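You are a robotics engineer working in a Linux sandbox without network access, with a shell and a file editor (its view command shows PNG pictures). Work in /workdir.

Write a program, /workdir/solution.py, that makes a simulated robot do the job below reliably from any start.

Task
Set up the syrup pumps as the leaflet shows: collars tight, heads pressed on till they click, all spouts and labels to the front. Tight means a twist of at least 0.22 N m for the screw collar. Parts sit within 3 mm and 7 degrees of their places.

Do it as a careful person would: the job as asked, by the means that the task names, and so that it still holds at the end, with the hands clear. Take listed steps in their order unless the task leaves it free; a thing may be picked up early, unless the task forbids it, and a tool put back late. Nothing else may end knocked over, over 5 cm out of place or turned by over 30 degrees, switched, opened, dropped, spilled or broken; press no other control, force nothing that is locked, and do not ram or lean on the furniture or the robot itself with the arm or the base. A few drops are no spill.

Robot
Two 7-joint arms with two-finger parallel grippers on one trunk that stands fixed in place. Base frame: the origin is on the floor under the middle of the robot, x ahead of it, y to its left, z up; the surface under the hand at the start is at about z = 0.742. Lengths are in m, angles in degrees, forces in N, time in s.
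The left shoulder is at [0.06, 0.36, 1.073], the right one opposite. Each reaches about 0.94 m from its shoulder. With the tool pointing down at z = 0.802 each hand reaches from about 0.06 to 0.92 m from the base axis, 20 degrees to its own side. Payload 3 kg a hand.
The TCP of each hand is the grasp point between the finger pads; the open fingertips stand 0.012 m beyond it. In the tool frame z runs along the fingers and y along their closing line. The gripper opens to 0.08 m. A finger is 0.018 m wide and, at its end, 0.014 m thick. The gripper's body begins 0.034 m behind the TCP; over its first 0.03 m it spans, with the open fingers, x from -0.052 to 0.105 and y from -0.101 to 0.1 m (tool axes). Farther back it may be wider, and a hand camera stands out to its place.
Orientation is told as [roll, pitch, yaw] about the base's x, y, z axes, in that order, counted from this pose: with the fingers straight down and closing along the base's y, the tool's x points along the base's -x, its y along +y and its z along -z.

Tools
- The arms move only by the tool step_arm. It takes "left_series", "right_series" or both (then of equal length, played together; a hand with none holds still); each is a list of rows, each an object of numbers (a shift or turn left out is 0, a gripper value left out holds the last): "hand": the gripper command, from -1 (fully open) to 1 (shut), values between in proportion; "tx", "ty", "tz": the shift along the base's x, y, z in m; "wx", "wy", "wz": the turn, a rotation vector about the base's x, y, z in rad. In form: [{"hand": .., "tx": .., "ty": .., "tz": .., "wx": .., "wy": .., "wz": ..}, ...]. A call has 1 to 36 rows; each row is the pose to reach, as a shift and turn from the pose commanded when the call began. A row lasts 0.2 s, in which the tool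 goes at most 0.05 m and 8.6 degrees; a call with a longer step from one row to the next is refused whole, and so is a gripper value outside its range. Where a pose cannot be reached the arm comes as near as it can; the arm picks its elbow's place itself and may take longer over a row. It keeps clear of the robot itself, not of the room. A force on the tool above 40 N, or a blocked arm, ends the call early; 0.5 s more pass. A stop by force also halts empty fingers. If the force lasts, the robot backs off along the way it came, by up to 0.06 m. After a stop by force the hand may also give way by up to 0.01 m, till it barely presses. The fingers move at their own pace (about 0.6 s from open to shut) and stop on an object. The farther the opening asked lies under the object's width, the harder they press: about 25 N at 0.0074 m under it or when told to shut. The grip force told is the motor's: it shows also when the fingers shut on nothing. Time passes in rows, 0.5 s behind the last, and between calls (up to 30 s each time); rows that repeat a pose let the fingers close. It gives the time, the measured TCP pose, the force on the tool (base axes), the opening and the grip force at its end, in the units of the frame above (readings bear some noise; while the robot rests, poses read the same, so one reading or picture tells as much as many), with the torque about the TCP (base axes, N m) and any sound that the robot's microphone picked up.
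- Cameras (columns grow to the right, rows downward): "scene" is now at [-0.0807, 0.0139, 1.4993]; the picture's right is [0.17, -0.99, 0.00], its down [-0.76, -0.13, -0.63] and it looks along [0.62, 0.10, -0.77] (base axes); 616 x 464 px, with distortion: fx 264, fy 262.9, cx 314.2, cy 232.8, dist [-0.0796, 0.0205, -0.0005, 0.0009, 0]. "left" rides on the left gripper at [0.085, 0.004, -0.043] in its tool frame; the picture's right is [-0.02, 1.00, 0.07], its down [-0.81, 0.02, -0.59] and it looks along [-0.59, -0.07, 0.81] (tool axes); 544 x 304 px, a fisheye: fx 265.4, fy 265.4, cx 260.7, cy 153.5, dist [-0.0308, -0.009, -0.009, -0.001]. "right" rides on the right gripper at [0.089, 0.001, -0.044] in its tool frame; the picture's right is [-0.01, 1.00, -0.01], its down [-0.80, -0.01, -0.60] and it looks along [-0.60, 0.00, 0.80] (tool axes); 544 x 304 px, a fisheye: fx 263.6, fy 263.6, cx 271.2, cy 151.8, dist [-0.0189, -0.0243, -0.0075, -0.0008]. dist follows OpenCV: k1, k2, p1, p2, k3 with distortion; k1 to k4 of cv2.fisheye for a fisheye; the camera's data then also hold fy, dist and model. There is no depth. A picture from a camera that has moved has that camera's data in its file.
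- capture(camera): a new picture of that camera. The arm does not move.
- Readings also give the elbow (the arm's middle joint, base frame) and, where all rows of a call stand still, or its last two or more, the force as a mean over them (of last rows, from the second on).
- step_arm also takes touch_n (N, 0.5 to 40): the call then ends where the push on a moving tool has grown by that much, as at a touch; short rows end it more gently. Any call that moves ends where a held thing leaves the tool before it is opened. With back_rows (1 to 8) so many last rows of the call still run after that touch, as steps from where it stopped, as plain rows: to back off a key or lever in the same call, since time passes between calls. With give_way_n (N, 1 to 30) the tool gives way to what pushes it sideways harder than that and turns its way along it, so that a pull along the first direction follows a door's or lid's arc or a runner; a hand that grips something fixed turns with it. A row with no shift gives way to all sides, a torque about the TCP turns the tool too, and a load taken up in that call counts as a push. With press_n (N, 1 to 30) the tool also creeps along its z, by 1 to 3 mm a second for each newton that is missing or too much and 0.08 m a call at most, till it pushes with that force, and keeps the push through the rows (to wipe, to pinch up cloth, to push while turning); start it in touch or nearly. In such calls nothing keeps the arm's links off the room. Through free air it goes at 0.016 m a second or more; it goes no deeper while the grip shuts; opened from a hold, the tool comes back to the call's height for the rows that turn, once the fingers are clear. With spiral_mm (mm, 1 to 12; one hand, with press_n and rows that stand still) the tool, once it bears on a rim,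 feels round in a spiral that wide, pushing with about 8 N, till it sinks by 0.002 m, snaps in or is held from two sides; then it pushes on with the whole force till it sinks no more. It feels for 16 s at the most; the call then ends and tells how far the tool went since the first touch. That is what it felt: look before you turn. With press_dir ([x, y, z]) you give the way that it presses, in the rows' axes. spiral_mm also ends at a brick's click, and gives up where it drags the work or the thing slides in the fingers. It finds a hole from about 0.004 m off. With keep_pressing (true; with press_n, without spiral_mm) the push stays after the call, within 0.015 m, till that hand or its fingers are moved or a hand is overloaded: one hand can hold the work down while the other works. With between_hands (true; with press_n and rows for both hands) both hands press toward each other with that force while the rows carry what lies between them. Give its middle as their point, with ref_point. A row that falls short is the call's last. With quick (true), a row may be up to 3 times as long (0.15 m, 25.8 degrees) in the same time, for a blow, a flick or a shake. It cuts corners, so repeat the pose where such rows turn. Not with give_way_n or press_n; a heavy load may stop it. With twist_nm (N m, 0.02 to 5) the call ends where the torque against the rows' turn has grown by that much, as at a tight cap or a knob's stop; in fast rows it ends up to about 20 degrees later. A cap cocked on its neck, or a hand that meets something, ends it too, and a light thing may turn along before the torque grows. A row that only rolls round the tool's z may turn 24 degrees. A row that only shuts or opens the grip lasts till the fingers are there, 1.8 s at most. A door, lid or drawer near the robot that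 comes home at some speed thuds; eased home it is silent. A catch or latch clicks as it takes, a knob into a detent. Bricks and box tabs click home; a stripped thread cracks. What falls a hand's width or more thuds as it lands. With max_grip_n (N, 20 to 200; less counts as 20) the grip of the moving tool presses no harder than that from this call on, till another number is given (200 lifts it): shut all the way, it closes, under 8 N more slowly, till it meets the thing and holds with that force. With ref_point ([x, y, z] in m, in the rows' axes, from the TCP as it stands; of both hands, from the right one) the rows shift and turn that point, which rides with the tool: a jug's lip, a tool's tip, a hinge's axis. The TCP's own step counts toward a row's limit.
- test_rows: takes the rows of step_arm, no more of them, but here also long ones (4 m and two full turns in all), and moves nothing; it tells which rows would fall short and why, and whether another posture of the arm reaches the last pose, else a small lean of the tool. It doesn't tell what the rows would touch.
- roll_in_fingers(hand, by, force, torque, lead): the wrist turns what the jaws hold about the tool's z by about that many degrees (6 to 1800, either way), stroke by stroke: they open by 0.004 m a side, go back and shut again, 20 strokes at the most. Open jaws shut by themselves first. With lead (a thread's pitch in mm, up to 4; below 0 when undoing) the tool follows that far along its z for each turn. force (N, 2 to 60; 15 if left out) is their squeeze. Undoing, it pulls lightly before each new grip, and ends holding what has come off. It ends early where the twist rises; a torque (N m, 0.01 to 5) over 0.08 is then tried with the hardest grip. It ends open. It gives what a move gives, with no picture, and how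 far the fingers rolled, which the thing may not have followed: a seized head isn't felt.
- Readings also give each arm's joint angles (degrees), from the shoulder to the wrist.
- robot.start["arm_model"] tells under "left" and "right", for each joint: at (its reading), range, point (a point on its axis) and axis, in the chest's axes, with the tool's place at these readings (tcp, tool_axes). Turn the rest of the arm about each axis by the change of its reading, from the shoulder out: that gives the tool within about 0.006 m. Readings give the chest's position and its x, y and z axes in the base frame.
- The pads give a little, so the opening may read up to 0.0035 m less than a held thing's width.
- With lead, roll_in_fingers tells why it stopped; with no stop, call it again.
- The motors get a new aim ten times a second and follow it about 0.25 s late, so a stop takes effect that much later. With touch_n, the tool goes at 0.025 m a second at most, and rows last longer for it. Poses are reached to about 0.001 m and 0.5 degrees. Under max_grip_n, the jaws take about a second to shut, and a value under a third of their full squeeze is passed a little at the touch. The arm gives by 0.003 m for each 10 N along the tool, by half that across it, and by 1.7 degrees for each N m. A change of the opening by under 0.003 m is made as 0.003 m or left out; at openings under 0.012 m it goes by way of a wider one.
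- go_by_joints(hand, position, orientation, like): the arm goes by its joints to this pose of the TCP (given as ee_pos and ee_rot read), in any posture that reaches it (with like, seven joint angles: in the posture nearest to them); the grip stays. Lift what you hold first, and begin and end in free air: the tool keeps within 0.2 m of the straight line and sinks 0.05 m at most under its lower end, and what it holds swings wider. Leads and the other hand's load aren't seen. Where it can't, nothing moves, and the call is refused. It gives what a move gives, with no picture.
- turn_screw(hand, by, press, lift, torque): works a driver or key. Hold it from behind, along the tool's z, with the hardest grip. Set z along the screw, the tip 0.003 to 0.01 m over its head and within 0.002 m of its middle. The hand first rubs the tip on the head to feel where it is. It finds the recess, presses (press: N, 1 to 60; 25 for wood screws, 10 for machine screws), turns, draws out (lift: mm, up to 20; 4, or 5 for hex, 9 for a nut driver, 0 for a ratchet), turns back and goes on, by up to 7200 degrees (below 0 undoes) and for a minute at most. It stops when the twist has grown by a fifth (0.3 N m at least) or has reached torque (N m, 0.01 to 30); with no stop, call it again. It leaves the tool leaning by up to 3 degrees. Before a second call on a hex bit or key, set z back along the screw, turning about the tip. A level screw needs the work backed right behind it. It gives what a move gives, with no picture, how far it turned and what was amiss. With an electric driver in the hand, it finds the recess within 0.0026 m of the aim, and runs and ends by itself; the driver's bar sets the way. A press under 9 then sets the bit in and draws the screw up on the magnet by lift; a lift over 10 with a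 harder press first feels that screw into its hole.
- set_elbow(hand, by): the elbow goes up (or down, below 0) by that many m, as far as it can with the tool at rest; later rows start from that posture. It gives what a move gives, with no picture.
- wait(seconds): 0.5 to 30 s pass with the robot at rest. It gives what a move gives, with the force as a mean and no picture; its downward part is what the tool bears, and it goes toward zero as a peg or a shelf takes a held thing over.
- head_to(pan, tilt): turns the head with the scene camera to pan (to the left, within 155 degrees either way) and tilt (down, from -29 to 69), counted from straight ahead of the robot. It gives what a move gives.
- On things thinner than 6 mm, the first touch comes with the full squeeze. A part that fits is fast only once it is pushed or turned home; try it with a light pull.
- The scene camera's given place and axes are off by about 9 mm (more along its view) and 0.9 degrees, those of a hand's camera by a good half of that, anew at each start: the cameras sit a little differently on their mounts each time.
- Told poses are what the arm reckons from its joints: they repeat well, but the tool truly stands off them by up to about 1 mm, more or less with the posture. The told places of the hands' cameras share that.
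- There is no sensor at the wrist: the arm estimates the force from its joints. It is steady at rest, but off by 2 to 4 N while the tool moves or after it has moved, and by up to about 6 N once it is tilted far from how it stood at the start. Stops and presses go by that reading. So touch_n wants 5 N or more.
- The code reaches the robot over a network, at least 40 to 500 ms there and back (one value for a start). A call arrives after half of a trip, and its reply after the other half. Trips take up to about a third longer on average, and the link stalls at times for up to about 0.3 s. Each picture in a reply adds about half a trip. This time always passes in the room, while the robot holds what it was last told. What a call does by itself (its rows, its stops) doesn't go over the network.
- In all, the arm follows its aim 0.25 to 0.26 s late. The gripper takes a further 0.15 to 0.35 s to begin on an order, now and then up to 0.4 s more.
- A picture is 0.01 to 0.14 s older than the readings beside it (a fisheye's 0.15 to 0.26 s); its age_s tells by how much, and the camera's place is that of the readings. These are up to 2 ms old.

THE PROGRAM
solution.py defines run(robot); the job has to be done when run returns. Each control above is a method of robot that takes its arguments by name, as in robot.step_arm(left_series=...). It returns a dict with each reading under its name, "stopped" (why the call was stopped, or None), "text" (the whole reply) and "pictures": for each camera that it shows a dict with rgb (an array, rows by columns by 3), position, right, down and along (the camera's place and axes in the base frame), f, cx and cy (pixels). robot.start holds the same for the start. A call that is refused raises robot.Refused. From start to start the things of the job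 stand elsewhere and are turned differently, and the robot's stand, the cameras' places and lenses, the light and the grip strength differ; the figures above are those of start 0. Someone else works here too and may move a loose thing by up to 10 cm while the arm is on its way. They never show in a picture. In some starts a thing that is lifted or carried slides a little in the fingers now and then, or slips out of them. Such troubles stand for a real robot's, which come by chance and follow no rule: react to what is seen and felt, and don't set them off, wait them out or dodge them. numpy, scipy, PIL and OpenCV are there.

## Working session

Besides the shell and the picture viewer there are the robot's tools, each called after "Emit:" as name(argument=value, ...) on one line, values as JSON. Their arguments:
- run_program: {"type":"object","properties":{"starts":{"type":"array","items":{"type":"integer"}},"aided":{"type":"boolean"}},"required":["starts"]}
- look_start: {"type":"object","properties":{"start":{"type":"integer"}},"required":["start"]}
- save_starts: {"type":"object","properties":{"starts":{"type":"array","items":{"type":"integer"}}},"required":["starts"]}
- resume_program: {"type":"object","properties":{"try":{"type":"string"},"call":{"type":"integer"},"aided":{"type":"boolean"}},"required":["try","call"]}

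Start 0 reads:
t: 0.0
left_ee_pos: [0.685, 0.1354, 1.0489]
left_ee_rot: [0.0, 0.0, 0.1]
left_wrist_force: [0.0, 0.0, 0.0]
left_ft_torque: [0.0, 0.0, 0.0]
left_width: 0.0799
left_finger_force: 0.1
left_joint angles: [17.7, 21.4, 2.5, 92.6, -1.0, 65.9, 20.4]
left_elbow: [0.2421, 0.2979, 1.3369]
right_ee_pos: [0.5335, -0.365, 1.0566]
right_ee_rot: [0.0, 0.0, 0.0]
right_wrist_force: [0.0, 0.0, 0.0]
right_ft_torque: [0.0, 0.0, 0.0]
right_width: 0.0799
right_finger_force: 0.0
right_joint angles: [-0.6, -11.7, 0.0, 134.0, 0.0, 57.7, -0.6]
right_elbow: [0.077, -0.3601, 1.3989]
chest position: [0.0, 0.0, 1.073]
chest axes: [[1.0, 0.0004, 0.0], [-0.0004, 1.0, 0.0], [0.0, 0.0, 1.0]]
head pan, tilt: [9.5, 50.7]
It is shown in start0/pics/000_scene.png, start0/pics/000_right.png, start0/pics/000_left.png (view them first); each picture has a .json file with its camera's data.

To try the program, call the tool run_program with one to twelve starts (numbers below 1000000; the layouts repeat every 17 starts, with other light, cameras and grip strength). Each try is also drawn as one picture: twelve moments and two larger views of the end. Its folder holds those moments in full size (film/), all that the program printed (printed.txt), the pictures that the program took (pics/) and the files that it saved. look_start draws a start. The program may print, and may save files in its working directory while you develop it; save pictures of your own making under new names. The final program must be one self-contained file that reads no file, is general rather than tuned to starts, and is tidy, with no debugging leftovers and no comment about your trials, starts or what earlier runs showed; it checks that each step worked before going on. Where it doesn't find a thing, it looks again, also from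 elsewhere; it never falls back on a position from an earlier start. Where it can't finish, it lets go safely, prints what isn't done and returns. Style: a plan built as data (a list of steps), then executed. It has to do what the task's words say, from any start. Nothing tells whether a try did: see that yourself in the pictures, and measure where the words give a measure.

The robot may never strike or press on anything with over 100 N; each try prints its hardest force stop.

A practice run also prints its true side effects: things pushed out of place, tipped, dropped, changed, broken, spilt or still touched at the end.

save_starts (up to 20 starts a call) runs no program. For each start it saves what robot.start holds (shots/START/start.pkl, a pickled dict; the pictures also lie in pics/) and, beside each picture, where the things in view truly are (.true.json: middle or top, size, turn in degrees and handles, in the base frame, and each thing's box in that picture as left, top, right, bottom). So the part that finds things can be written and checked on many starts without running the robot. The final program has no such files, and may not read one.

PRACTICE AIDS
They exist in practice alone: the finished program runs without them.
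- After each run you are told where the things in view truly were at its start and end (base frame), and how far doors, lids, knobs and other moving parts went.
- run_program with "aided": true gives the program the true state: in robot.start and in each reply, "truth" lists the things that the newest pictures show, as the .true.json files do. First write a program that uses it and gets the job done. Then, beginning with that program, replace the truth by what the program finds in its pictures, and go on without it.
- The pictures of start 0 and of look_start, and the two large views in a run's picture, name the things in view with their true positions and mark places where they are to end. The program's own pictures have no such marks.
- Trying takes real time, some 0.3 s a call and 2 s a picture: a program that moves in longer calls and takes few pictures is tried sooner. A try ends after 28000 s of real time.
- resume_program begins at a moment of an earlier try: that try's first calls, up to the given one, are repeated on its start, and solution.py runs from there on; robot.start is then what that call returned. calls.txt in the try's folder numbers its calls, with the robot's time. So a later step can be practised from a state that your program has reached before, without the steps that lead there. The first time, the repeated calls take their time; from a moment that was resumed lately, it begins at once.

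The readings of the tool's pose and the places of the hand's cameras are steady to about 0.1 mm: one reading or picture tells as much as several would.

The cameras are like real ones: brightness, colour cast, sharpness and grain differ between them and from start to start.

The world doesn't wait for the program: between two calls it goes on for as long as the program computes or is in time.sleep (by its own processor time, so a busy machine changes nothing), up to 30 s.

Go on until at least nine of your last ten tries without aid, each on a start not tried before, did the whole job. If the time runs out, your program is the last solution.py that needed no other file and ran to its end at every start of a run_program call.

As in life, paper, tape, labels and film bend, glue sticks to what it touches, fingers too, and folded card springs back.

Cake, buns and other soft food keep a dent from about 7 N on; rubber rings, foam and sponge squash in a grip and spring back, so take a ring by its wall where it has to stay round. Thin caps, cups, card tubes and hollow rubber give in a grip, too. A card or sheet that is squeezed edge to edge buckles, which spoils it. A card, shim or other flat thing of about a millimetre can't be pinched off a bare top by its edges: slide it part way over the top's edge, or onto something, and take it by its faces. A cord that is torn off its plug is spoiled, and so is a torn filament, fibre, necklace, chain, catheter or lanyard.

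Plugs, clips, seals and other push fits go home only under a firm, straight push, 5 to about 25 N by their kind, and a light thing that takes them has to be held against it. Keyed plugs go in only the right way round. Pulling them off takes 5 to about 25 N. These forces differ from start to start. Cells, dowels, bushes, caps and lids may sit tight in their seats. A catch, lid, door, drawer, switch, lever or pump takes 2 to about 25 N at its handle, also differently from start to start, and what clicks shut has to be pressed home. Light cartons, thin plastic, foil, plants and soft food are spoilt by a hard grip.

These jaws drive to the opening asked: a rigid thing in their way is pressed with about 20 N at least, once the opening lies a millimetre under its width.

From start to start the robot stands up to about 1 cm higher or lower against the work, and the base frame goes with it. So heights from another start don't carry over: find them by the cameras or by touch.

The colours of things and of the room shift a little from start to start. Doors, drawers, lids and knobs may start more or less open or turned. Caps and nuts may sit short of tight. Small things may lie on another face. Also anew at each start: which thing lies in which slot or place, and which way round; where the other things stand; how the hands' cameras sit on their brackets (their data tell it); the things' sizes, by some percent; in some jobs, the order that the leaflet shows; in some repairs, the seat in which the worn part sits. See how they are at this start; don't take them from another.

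```bash
cd /workdir; ls -laR . | head -50; cat start0/pics/*.json; nproc; free -g; python3 -c "import cv2, scipy, numpy; print(cv2.__version__, scipy.__version__, numpy.__version__)"
```

```text
.:
total 16
drwxr-xr-x  4 agent agent 4096 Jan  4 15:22 .
drwxr-xr-x 22 root  root  4096 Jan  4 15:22 ..
drwxr-xr-x  2 agent agent 4096 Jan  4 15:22 pics
drwxr-xr-x  3 agent agent 4096 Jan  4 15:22 start0

./pics:
total 8
drwxr-xr-x 2 agent agent 4096 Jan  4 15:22 .
drwxr-xr-x 4 agent agent 4096 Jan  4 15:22 ..

./start0:
total 12
drwxr-xr-x 3 agent agent 4096 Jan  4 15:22 .
drwxr-xr-x 4 agent agent 4096 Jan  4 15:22 ..
drwxr-xr-x 2 agent agent 4096 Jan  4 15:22 pics

./start0/pics:
total 932
drwxr-xr-x 2 agent agent   4096 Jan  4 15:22 .
drwxr-xr-x 3 agent agent   4096 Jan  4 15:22 ..
-rw-r--r-- 1 agent agent    273 Jan  1  1970 000_left.json
-rw-r--r-- 1 agent agent 239627 Jan  1  1970 000_left.png
-rw-r--r-- 1 agent agent    278 Jan  1  1970 000_right.json
-rw-r--r-- 1 agent agent 252938 Jan  1  1970 000_right.png
-rw-r--r-- 1 agent agent    278 Jan  1  1970 000_scene.json
-rw-r--r-- 1 agent agent 435661 Jan  1  1970 000_scene.png
{"position": [0.6008, 0.1403, 1.0917], "right": [0.018, 0.9974, -0.0694], "down": [0.8109, 0.026, 0.5846], "along": [0.5849, -0.0668, -0.8083], "f": 265.4, "cx": 260.7, "cy": 153.5, "fy": 265.4, "dist": [-0.0308, -0.009, -0.009, -0.001], "model": "fisheye", "age_s": 0.256}{"position": [0.4434, -0.3636, 1.0999], "right": [0.0112, 0.9999, 0.0091], "down": [0.8022, -0.0144, 0.5969], "along": [0.5969, 0.0007, -0.8023], "f": 263.6, "cx": 271.2, "cy": 151.8, "fy": 263.6, "dist": [-0.0189, -0.0243, -0.0075, -0.0008], "model": "fisheye", "age_s": 0.233}{"position": [-0.0807, 0.0139, 1.4993], "right": [0.1652, -0.9863, 0.0], "down": [-0.7632, -0.1278, -0.6334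], "along": [0.6247, 0.1046, -0.7738], "f": 264.0, "cx": 314.2, "cy": 232.8, "fy": 262.9, "dist": [-0.0796, 0.0205, -0.0005, 0.0009, 0], "model": "radial", "age_s": 0.037}2
               total        used        free      shared  buff/cache   available
Mem:               3           0           3           0           0           3
Swap:              0           0           0
4.12.0 1.16.1 2.3.5
```

View /workdir/start0/pics/000_scene.png

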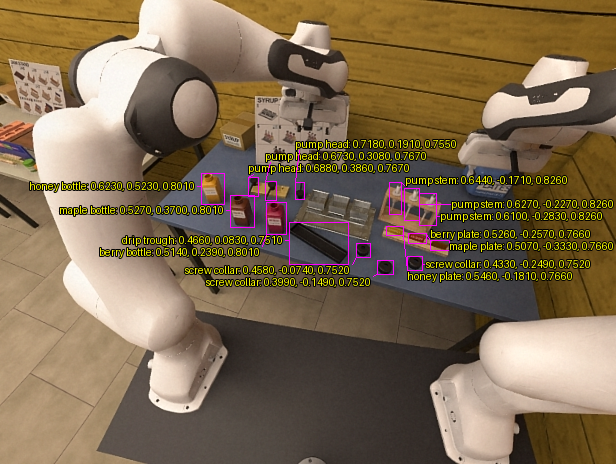

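View /workdir/start0/pics/000_right.png

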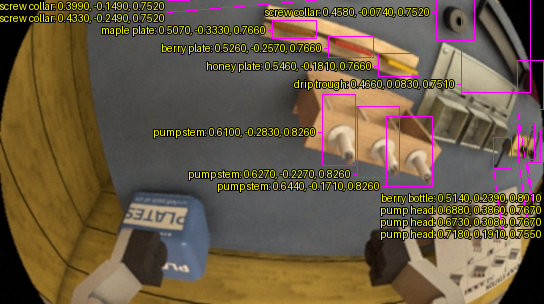

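View /workdir/start0/pics/000_left.png

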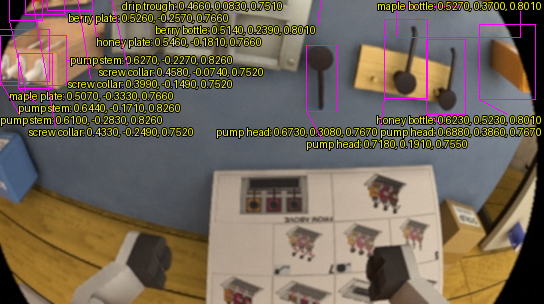

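Emit:
save_starts(starts=[0,1,2,3,4,5,6,7,8,9,10,11,12,13,14,15,16])

```text
shots/0: start.pkl, pics/000_scene.true.json, pics/000_right.true.json, pics/000_left.true.json
shots/1: start.pkl, pics/000_scene.true.json, pics/000_right.true.json, pics/000_left.true.json
shots/2: start.pkl, pics/000_scene.true.json, pics/000_right.true.json, pics/000_left.true.json
shots/3: start.pkl, pics/000_scene.true.json, pics/000_right.true.json, pics/000_left.true.json
shots/4: start.pkl, pics/000_scene.true.json, pics/000_right.true.json, pics/000_left.true.json
shots/5: start.pkl, pics/000_scene.true.json, pics/000_right.true.json, pics/000_left.true.json
shots/6: start.pkl, pics/000_scene.true.json, pics/000_right.true.json, pics/000_left.true.json
shots/7: start.pkl, pics/000_scene.true.json, pics/000_right.true.json, pics/000_left.true.json
shots/8: start.pkl, pics/000_scene.true.json, pics/000_right.true.json, pics/000_left.true.json
shots/9: start.pkl, pics/000_scene.true.json, pics/000_right.true.json, pics/000_left.true.json
shots/10: start.pkl, pics/000_scene.true.json, pics/000_right.true.json, pics/000_left.true.json
shots/11: start.pkl, pics/000_scene.true.json, pics/000_right.true.json, pics/000_left.true.json
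shots/12: start.pkl, pics/000_scene.true.json, pics/000_right.true.json, pics/000_left.true.json
shots/13: start.pkl, pics/000_scene.true.json, pics/000_right.true.json, pics/000_left.true.json
shots/14: start.pkl, pics/000_scene.true.json, pics/000_right.true.json, pics/000_left.true.json
shots/15: start.pkl, pics/000_scene.true.json, pics/000_right.true.json, pics/000_left.true.json
shots/16: start.pkl, pics/000_scene.true.json, pics/000_right.true.json, pics/000_left.true.json
```

Emit:
look_start(start=1)

```text
t: 0.0
left_ee_pos: [0.5941, 0.3127, 1.1081]
left_ee_rot: [0.0, -0.1, 0.0]
left_wrist_force: [0.0, 0.0, 0.0]
left_ft_torque: [0.0, 0.0, 0.0]
left_width: 0.08
left_finger_force: 0.0
left_joint angles: [4.7, -3.5, 0.4, 117.1, 0.0, 66.3, 5.1]
left_elbow: [0.1229, 0.3541, 1.3929]
right_ee_pos: [0.5979, -0.2624, 1.0399]
right_ee_rot: [0.0, 0.0, 0.1]
right_wrist_force: [0.0, 0.0, 0.0]
right_ft_torque: [0.0, 0.0, 0.0]
right_width: 0.08
right_finger_force: 0.1
right_joint angles: [5.6, 1.7, 4.7, 121.3, -0.2, 57.1, 10.4]
right_elbow: [0.1502, -0.3441, 1.386]
chest position: [0.0, -0.0, 1.0729]
chest axes: [[1.0, 0.0005, 0.0], [-0.0005, 1.0, 0.0], [0.0, 0.0, 1.0]]
head pan, tilt: [19.0, 47.2]
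pictures: runs/002_start1/pics/000_scene.png, runs/002_start1/pics/000_right.png, runs/002_start1/pics/000_left.png
```

```bash
cd /workdir; cat shots/0/pics/000_scene.true.json; echo; python3 -c "
import pickle
s=pickle.load(open('shots/0/start.pkl','rb'))
for k,v in s.items():
    if k=='pictures':
        for c,p in v.items(): print(c,{a:(b if a!='rgb' else b.shape) for a,b in p.items()})
    else: print(k,repr(v))
"
```

```text
{"time_s": 0.0, "things": [{"name": "drip trough", "centre": [0.466, 0.083, 0.751], "size": [0.22, 0.052, 0.019], "yaw": -119.0, "tilt": 0, "foot_top_z": [0.742, 0.761], "box": [289, 222, 348, 264]}, {"name": "maple plate", "centre": [0.507, -0.333, 0.766], "size": [0.052, 0.005, 0.038], "yaw": 76.0, "tilt": 0, "foot_top_z": [0.747, 0.785], "box": [430, 240, 449, 250]}, {"name": "maple bottle", "centre": [0.527, 0.37, 0.801], "size": [0.056, 0.056, 0.119], "yaw": -88.0, "tilt": 0, "foot_top_z": [0.742, 0.861], "box": [230, 195, 254, 227]}, {"name": "pump stem", "centre": [0.644, -0.171, 0.826], "size": [0.032, 0.032, 0.155], "yaw": 5.0, "tilt": 0, "foot_top_z": [0.748, 0.903], "box": [389, 182, 401, 214]}, {"name": "berry plate", "centre": [0.526, -0.257, 0.766], "size": [0.052, 0.005, 0.038], "yaw": -104.0, "tilt": 0, "foot_top_z": [0.747, 0.785], "box": [408, 233, 426, 243]}, {"name": "berry bottle", "centre": [0.514, 0.239, 0.801], "size": [0.056, 0.056, 0.119], "yaw": -85.0, "tilt": 0, "foot_top_z": [0.742, 0.861], "box": [266, 202, 286, 234]}, {"name": "pump stem", "centre": [0.627, -0.227, 0.826], "size": [0.032, 0.032, 0.155], "yaw": -154.0, "tilt": 0, "foot_top_z": [0.748, 0.903], "box": [404, 188, 419, 220]}, {"name": "honey plate", "centre": [0.546, -0.181, 0.766], "size": [0.052, 0.005, 0.038], "yaw": -104.0, "tilt": 0, "foot_top_z":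 [0.747, 0.785], "box": [386, 226, 403, 235]}, {"name": "honey bottle", "centre": [0.623, 0.523, 0.801], "size": [0.056, 0.056, 0.119], "yaw": -78.0, "tilt": 0, "foot_top_z": [0.742, 0.861], "box": [201, 173, 224, 204]}, {"name": "pump stem", "centre": [0.61, -0.283, 0.826], "size": [0.032, 0.032, 0.155], "yaw": 8.0, "tilt": 0, "foot_top_z": [0.748, 0.903], "box": [419, 193, 436, 225]}, {"name": "screw collar", "centre": [0.458, -0.074, 0.752], "size": [0.044, 0.044, 0.021], "yaw": -87.0, "tilt": 0, "foot_top_z": [0.742, 0.763], "box": [356, 243, 370, 257]}, {"name": "pump head", "centre": [0.688, 0.386, 0.767], "size": [0.033, 0.097, 0.026], "yaw": -88.0, "tilt": 0, "foot_top_z": [0.754, 0.78], "box": [248, 177, 258, 196]}, {"name": "screw collar", "centre": [0.399, -0.149, 0.752], "size": [0.044, 0.044, 0.021], "yaw": -126.0, "tilt": 0, "foot_top_z": [0.742, 0.763], "box": [377, 260, 393, 274]}, {"name": "pump head", "centre": [0.673, 0.308, 0.767], "size": [0.033, 0.097, 0.026], "yaw": -94.0, "tilt": 0, "foot_top_z": [0.754, 0.78], "box": [265, 181, 276, 200]}, {"name": "screw collar", "centre": [0.433, -0.249, 0.752], "size": [0.044, 0.044, 0.021], "yaw": 97.0, "tilt": 0, "foot_top_z": [0.742, 0.763], "box": [407, 256, 422, 270]}, {"name": "pump head", "centre": [0.718, 0.191, 0.755], "size": [0.033, 0.097, 0.026], "yaw": 97.0, "tilt": 0, "foot_top_z": [0.742, 0.768], "box": [295, 182, 304, 199]}]}
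stopped None
text 't: 0.0\nleft_ee_pos: [0.685, 0.1354, 1.0489]\nleft_ee_rot: [0.0, 0.0, 0.1]\nleft_wrist_force: [0.0, 0.0, 0.0]\nleft_ft_torque: [0.0, 0.0, 0.0]\nleft_width: 0.0799\nleft_finger_force: 0.1\nleft_joint angles: [17.7, 21.4, 2.5, 92.6, -1.0, 65.9, 20.4]\nleft_elbow: [0.2421, 0.2979, 1.3369]\nright_ee_pos: [0.5335, -0.365, 1.0566]\nright_ee_rot: [0.0, 0.0, 0.0]\nright_wrist_force: [0.0, 0.0, 0.0]\nright_ft_torque: [0.0, 0.0, 0.0]\nright_width: 0.0799\nright_finger_force: 0.0\nright_joint angles: [-0.6, -11.7, 0.0, 134.0, 0.0, 57.7, -0.6]\nright_elbow: [0.077, -0.3601, 1.3989]\nchest position: [0.0, 0.0, 1.073]\nchest axes: [[1.0, 0.0004, 0.0], [-0.0004, 1.0, 0.0], [0.0, 0.0, 1.0]]\nhead pan, tilt: [9.5, 50.7]'
t 0.0
left_ee_pos [0.685, 0.1354, 1.0489]
left_ee_rot [0.0, 0.0, 0.1]
left_wrist_force [0.0, 0.0, 0.0]
left_ft_torque [0.0, 0.0, 0.0]
left_width 0.0799
left_finger_force 0.1
left_joint angles [17.7, 21.4, 2.5, 92.6, -1.0, 65.9, 20.4]
left_elbow [0.2421, 0.2979, 1.3369]
right_ee_pos [0.5335, -0.365, 1.0566]
right_ee_rot [0.0, 0.0, 0.0]
right_wrist_force [0.0, 0.0, 0.0]
right_ft_torque [0.0, 0.0, 0.0]
right_width 0.0799
right_finger_force 0.0
right_joint angles [-0.6, -11.7, 0.0, 134.0, 0.0, 57.7, -0.6]
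right_elbow [0.077, -0.3601, 1.3989]
chest position [0.0, 0.0, 1.073]
chest axes [[1.0, 0.0004, 0.0], [-0.0004, 1.0, 0.0], [0.0, 0.0, 1.0]]
head pan, tilt [9.5, 50.7]
scene {'position': array([-0.0807,  0.0139,  1.4993]), 'right': array([ 0.1652, -0.9863,  0.    ]), 'down': array([-0.7632, -0.1278, -0.6334]), 'along': array([ 0.6247,  0.1046, -0.7738]), 'f': 264.0, 'cx': 314.2, 'cy': 232.8, 'fy': 262.9, 'dist': array([-0.0796,  0.0205, -0.0005,  0.0009,  0.    ]), 'model': 'radial', 'age_s': 0.037, 'rgb': (464, 616, 3)}
right {'position': array([ 0.4434, -0.3636,  1.0999]), 'right': array([0.0112, 0.9999, 0.0091]), 'down': array([ 0.8022, -0.0144,  0.5969]), 'along': array([ 5.969e-01,  7.000e-04, -8.023e-01]), 'f': 263.6, 'cx': 271.2, 'cy': 151.8, 'fy': 263.6, 'dist': array([-0.0189, -0.0243, -0.0075, -0.0008]), 'model': 'fisheye', 'age_s': 0.233, 'rgb': (304, 544, 3)}
left {'position': array([0.6008, 0.1403, 1.0917]), 'right': array([ 0.018 ,  0.9974, -0.0694]), 'down': array([0.8109, 0.026 , 0.5846]), 'along': array([ 0.5849, -0.0668, -0.8083]), 'f': 265.4, 'cx': 260.7, 'cy': 153.5, 'fy': 265.4, 'dist': array([-0.0308, -0.009 , -0.009 , -0.001 ]), 'model': 'fisheye', 'age_s': 0.256, 'rgb': (304, 544, 3)}
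arm_model {'left': {'at': [17.69, 21.43, 2.47, 92.65, -0.98, 65.95, 20.41], 'range': [[-164.0, 164.0], [-99.0, 99.0], [-164.0, 164.0], [6.0, 174.0], [-164.0, 164.0], [-33.0, 179.0], [-209.0, 119.0]], 'point': [[0.06, 0.36, 0.0], [0.06, 0.36, 0.0], [0.17, 0.3249, 0.2942], [0.242, 0.2982, 0.264], [0.6027, 0.1657, 0.1828], [0.6027, 0.1657, 0.1828], [0.6852, 0.1351, 0.0758]], 'axis': [[0.0, 0.0, -1.0], [0.3038, 0.9527, 0.0], [-0.3481, 0.111, -0.9309], [0.3417, 0.9397, -0.0157], [-0.856, 0.3181, 0.4076], [0.3483, 0.9374, -0.0001], [0.0001, 0.0001, 1.0]], 'slides': [False, False, False, False, False, False, False], 'tcp': [0.6852, 0.1351, -0.0242], 'tool_axes': [[-1.0, -0.0005, 0.0001], [-0.0005, 1.0, -0.0001], [-0.0001, -0.0001, -1.0]]}, 'right': {'at': [-0.61, -11.7, -0.01, 134.01, 0.0, 57.68, -0.63], 'range': [[-164.0, 164.0], [-99.0, 99.0], [-164.0, 164.0], [6.0, 174.0], [-164.0, 164.0], [-33.0, 179.0], [-209.0, 119.0]], 'point': [[0.06, -0.36, 0.0], [0.06, -0.36, 0.0], [-0.0041, -0.3593, 0.3094], [0.0767, -0.3602, 0.3262], [0.4453, -0.3641, 0.1907], [0.4453, -0.3641, 0.1907], [0.5333, -0.3651, 0.0837]], 'axis': [[0.0, 0.0, 1.0], [0.0107, 0.9999, 0.0], [-0.2029, 0.0022, 0.9792], [0.0107, 0.9999, 0.0], [0.8451, -0.0091, -0.5345], [0.0107, 0.9999, 0.0], [0.0002, 0.0, -1.0]], 'slides': [False, False, False, False, False, False, False], 'tcp': [0.5333, -0.3651, -0.0163], 'tool_axes': [[-1.0, -0.0002, -0.0002], [-0.0002, 1.0, 0.0], [0.0002, 0.0, -1.0]]}}
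```

View /workdir/runs/002_start1/pics/000_scene.png

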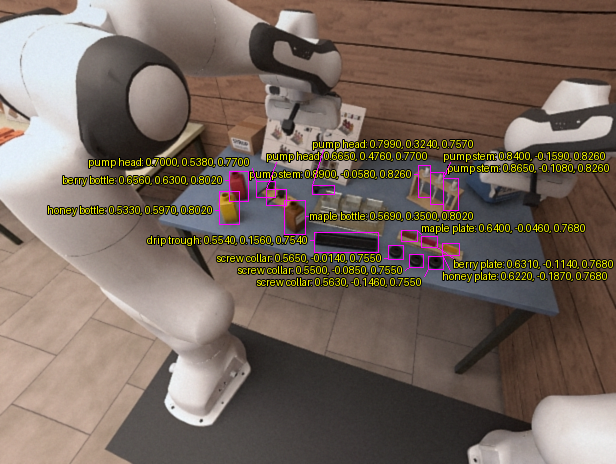

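```bash
cd /workdir; mkdir -p tmp; cat > tmp/ov.py <<'E'
import pickle,json,cv2,numpy as np
ims=[]
for s in range(17):
    st=pickle.load(open(f'shots/{s}/start.pkl','rb'))
    im=st['pictures']['scene']['rgb'][60:330,130:510]
    im=cv2.resize(im,None,fx=1.7,fy=1.7,interpolation=cv2.INTER_CUBIC)
    cv2.putText(im,str(s),(5,25),0,1,(255,255,0),2)
    ims.append(im)
    th={}
    for c in('scene','left','right'):
        for t in json.load(open(f'shots/{s}/pics/000_{c}.true.json'))['things']:
            th[(t['name'],tuple(t['centre']))]=t
    print('start',s,st['head pan, tilt'],len(th))
    if s<5:
      for k in sorted(th): t=th[k];print('   ',t['name'],t['centre'],t['size'],t['yaw'],t['tilt'],t['foot_top_z'])
ims.append(ims[0]*0)
for k in range(3):
    g=np.vstack([np.hstack(ims[k*6+i*2:k*6+i*2+2]) for i in range(3)])
    cv2.imwrite(f'tmp/ov{k}.png',g[...,::-1])
E
python3 tmp/ov.py
```

```text
start 0 [9.5, 50.7] 16
    berry bottle [0.514, 0.239, 0.801] [0.056, 0.056, 0.119] -85.0 0 [0.742, 0.861]
    berry plate [0.526, -0.257, 0.766] [0.052, 0.005, 0.038] -104.0 0 [0.747, 0.785]
    drip trough [0.466, 0.083, 0.751] [0.22, 0.052, 0.019] -119.0 0 [0.742, 0.761]
    honey bottle [0.623, 0.523, 0.801] [0.056, 0.056, 0.119] -78.0 0 [0.742, 0.861]
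    honey plate [0.546, -0.181, 0.766] [0.052, 0.005, 0.038] -104.0 0 [0.747, 0.785]
    maple bottle [0.527, 0.37, 0.801] [0.056, 0.056, 0.119] -88.0 0 [0.742, 0.861]
    maple plate [0.507, -0.333, 0.766] [0.052, 0.005, 0.038] 76.0 0 [0.747, 0.785]
    pump head [0.673, 0.308, 0.767] [0.033, 0.097, 0.026] -94.0 0 [0.754, 0.78]
    pump head [0.688, 0.386, 0.767] [0.033, 0.097, 0.026] -88.0 0 [0.754, 0.78]
    pump head [0.718, 0.191, 0.755] [0.033, 0.097, 0.026] 97.0 0 [0.742, 0.768]
    pump stem [0.61, -0.283, 0.826] [0.032, 0.032, 0.155] 8.0 0 [0.748, 0.903]
    pump stem [0.627, -0.227, 0.826] [0.032, 0.032, 0.155] -154.0 0 [0.748, 0.903]
    pump stem [0.644, -0.171, 0.826] [0.032, 0.032, 0.155] 5.0 0 [0.748, 0.903]
    screw collar [0.399, -0.149, 0.752] [0.044, 0.044, 0.021] -126.0 0 [0.742, 0.763]
    screw collar [0.433, -0.249, 0.752] [0.044, 0.044, 0.021] 97.0 0 [0.742, 0.763]
    screw collar [0.458, -0.074, 0.752] [0.044, 0.044, 0.021] -87.0 0 [0.742, 0.763]
start 1 [19.0, 47.2] 16
    berry bottle [0.656, 0.63, 0.802] [0.055, 0.055, 0.115] 116.0 0 [0.745, 0.86]
    berry plate [0.631, -0.114, 0.768] [0.051, 0.005, 0.036] 83.0 0 [0.75, 0.786]
    drip trough [0.554, 0.156, 0.754] [0.213, 0.051, 0.018] 100.0 0 [0.745, 0.763]
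    honey bottle [0.533, 0.597, 0.802] [0.055, 0.055, 0.115] 30.0 0 [0.745, 0.86]
    honey plate [0.622, -0.187, 0.768] [0.051, 0.005, 0.036] 81.0 0 [0.75, 0.786]
    maple bottle [0.569, 0.35, 0.802] [0.055, 0.055, 0.115] -22.0 0 [0.745, 0.86]
    maple plate [0.64, -0.046, 0.768] [0.051, 0.005, 0.036] 83.0 0 [0.75, 0.786]
    pump head [0.665, 0.476, 0.77] [0.032, 0.094, 0.025] -114.0 0 [0.757, 0.783]
    pump head [0.7, 0.538, 0.77] [0.032, 0.094, 0.025] -112.0 0 [0.757, 0.783]
    pump head [0.799, 0.324, 0.757] [0.032, 0.094, 0.025] 31.0 0 [0.744, 0.77]
    pump stem [0.84, -0.159, 0.826] [0.031, 0.031, 0.15] 2.0 0 [0.751, 0.901]
    pump stem [0.865, -0.108, 0.826] [0.031, 0.031, 0.15] -149.0 0 [0.751, 0.901]
    pump stem [0.89, -0.058, 0.826] [0.031, 0.031, 0.15] -59.0 0 [0.751, 0.901]
    screw collar [0.55, -0.085, 0.755] [0.043, 0.043, 0.02] -101.0 0 [0.745, 0.765]
    screw collar [0.563, -0.146, 0.755] [0.043, 0.043, 0.02] -79.0 0 [0.745, 0.765]
    screw collar [0.565, -0.014, 0.755] [0.043, 0.043, 0.02] -90.0 0 [0.745, 0.765]
start 2 [1.5, 48.5] 16
    berry bottle [0.415, 0.232, 0.808] [0.058, 0.058, 0.123] 152.0 0 [0.747, 0.87]
    berry plate [0.568, -0.322, 0.771] [0.054, 0.005, 0.039] -79.0 0 [0.752, 0.791]
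    drip trough [0.429, 0.032, 0.756] [0.227, 0.054, 0.019] 100.0 0 [0.747, 0.766]
    honey bottle [0.347, 0.174, 0.808] [0.058, 0.058, 0.123] -64.0 0 [0.747, 0.87]
    honey plate [0.54, -0.174, 0.771] [0.054, 0.005, 0.039] -79.0 0 [0.752, 0.791]
    maple bottle [0.338, 0.355, 0.808] [0.058, 0.058, 0.123] -158.0 0 [0.747, 0.87]
    maple plate [0.555, -0.253, 0.771] [0.054, 0.005, 0.039] 101.0 0 [0.752, 0.791]
    pump head [0.54, 0.309, 0.771] [0.035, 0.1, 0.027] -119.0 0 [0.758, 0.785]
    pump head [0.568, 0.465, 0.76] [0.035, 0.1, 0.027] -127.0 0 [0.746, 0.774]
    pump head [0.628, 0.368, 0.771] [0.035, 0.1, 0.027] 63.0 0 [0.758, 0.785]
    pump stem [0.742, -0.183, 0.833] [0.033, 0.033, 0.16] -118.0 0 [0.753, 0.913]
    pump stem [0.76, -0.126, 0.833] [0.033, 0.033, 0.16] 141.0 0 [0.753, 0.913]
    pump stem [0.778, -0.068, 0.833] [0.033, 0.033, 0.16] -157.0 0 [0.753, 0.913]
    screw collar [0.408, -0.2, 0.757] [0.045, 0.045, 0.022] -125.0 0 [0.747, 0.768]
    screw collar [0.429, -0.391, 0.757] [0.045, 0.045, 0.022] 106.0 0 [0.747, 0.768]
    screw collar [0.453, -0.117, 0.757] [0.045, 0.045, 0.022] -179.0 0 [0.747, 0.768]
start 3 [4.8, 48.2] 16
    berry bottle [0.59, 0.226, 0.806] [0.056, 0.056, 0.118] 6.0 0 [0.747, 0.865]
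    berry plate [0.592, -0.23, 0.771] [0.052, 0.005, 0.037] 72.0 0 [0.752, 0.79]
    drip trough [0.429, 0.115, 0.757] [0.217, 0.052, 0.019] 95.0 0 [0.747, 0.766]
    honey bottle [0.474, 0.365, 0.806] [0.056, 0.056, 0.118] 168.0 0 [0.747, 0.865]
    honey plate [0.568, -0.304, 0.771] [0.052, 0.005, 0.037] 72.0 0 [0.752, 0.79]
    maple bottle [0.551, 0.457, 0.806] [0.056, 0.056, 0.118] 97.0 0 [0.747, 0.865]
    maple plate [0.544, -0.378, 0.771] [0.052, 0.005, 0.037] 72.0 0 [0.752, 0.79]
    pump head [0.664, 0.335, 0.773] [0.033, 0.096, 0.026] -102.0 0 [0.76, 0.786]
    pump head [0.676, 0.28, 0.773] [0.033, 0.096, 0.026] -111.0 0 [0.76, 0.786]
    pump head [0.725, 0.155, 0.76] [0.033, 0.096, 0.026] 24.0 0 [0.747, 0.773]
    pump stem [0.71, -0.208, 0.83] [0.031, 0.031, 0.153] 163.0 0 [0.753, 0.907]
    pump stem [0.715, -0.266, 0.83] [0.031, 0.031, 0.153] -77.0 0 [0.753, 0.907]
    pump stem [0.72, -0.323, 0.83] [0.031, 0.031, 0.153] 45.0 0 [0.753, 0.907]
    screw collar [0.45, -0.402, 0.758] [0.043, 0.043, 0.021] 106.0 0 [0.747, 0.768]
    screw collar [0.452, -0.219, 0.758] [0.043, 0.043, 0.021] -62.0 0 [0.747, 0.768]
    screw collar [0.455, -0.092, 0.758] [0.043, 0.043, 0.021] -71.0 0 [0.747, 0.768]
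start 4 [-3.8, 50.9] 16
    berry bottle [0.628, 0.36, 0.792] [0.057, 0.057, 0.121] -16.0 0 [0.732, 0.853]
    berry plate [0.417, -0.486, 0.756] [0.053, 0.005, 0.038] -112.0 0 [0.737, 0.775]
    drip trough [0.529, 0.153, 0.741] [0.223, 0.053, 0.019] -110.0 0 [0.732, 0.751]
    honey bottle [0.678, -0.051, 0.792] [0.057, 0.057, 0.121] -140.0 0 [0.732, 0.853]
    honey plate [0.447, -0.412, 0.756] [0.053, 0.005, 0.038] 68.0 0 [0.737, 0.775]
    maple bottle [0.434, 0.267, 0.792] [0.057, 0.057, 0.121] 75.0 0 [0.732, 0.853]
    maple plate [0.477, -0.338, 0.756] [0.053, 0.005, 0.038] -112.0 0 [0.737, 0.775]
    pump head [0.631, 0.126, 0.757] [0.034, 0.099, 0.027] -109.0 0 [0.743, 0.77]
    pump head [0.666, 0.189, 0.757] [0.034, 0.099, 0.027] -104.0 0 [0.743, 0.77]
    pump head [0.743, 0.248, 0.748] [0.034, 0.099, 0.027] 127.0 17 [0.722, 0.775]
    pump stem [0.59, -0.468, 0.817] [0.032, 0.032, 0.158] 157.0 0 [0.738, 0.896]
    pump stem [0.632, -0.426, 0.817] [0.032, 0.032, 0.158] -154.0 0 [0.738, 0.896]
    pump stem [0.674, -0.385, 0.817] [0.032, 0.032, 0.158] 173.0 0 [0.738, 0.896]
    screw collar [0.294, -0.428, 0.742] [0.045, 0.045, 0.021] 179.0 0 [0.732, 0.753]
    screw collar [0.324, -0.319, 0.742] [0.045, 0.045, 0.021] -76.0 0 [0.732, 0.753]
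    screw collar [0.374, -0.226, 0.742] [0.045, 0.045, 0.021] 51.0 0 [0.732, 0.753]
start 5 [6.5, 49.5] 16
start 6 [0.9, 52.4] 16
start 7 [-9.3, 36.4] 16
start 8 [3.8, 46.2] 16
start 9 [7.1, 49.0] 16
start 10 [21.8, 50.1] 16
start 11 [17.5, 46.6] 16
start 12 [8.2, 49.0] 16
start 13 [10.6, 49.0] 16
start 14 [9.7, 45.2] 16
start 15 [18.3, 42.7] 16
start 16 [9.4, 49.2] 16
```

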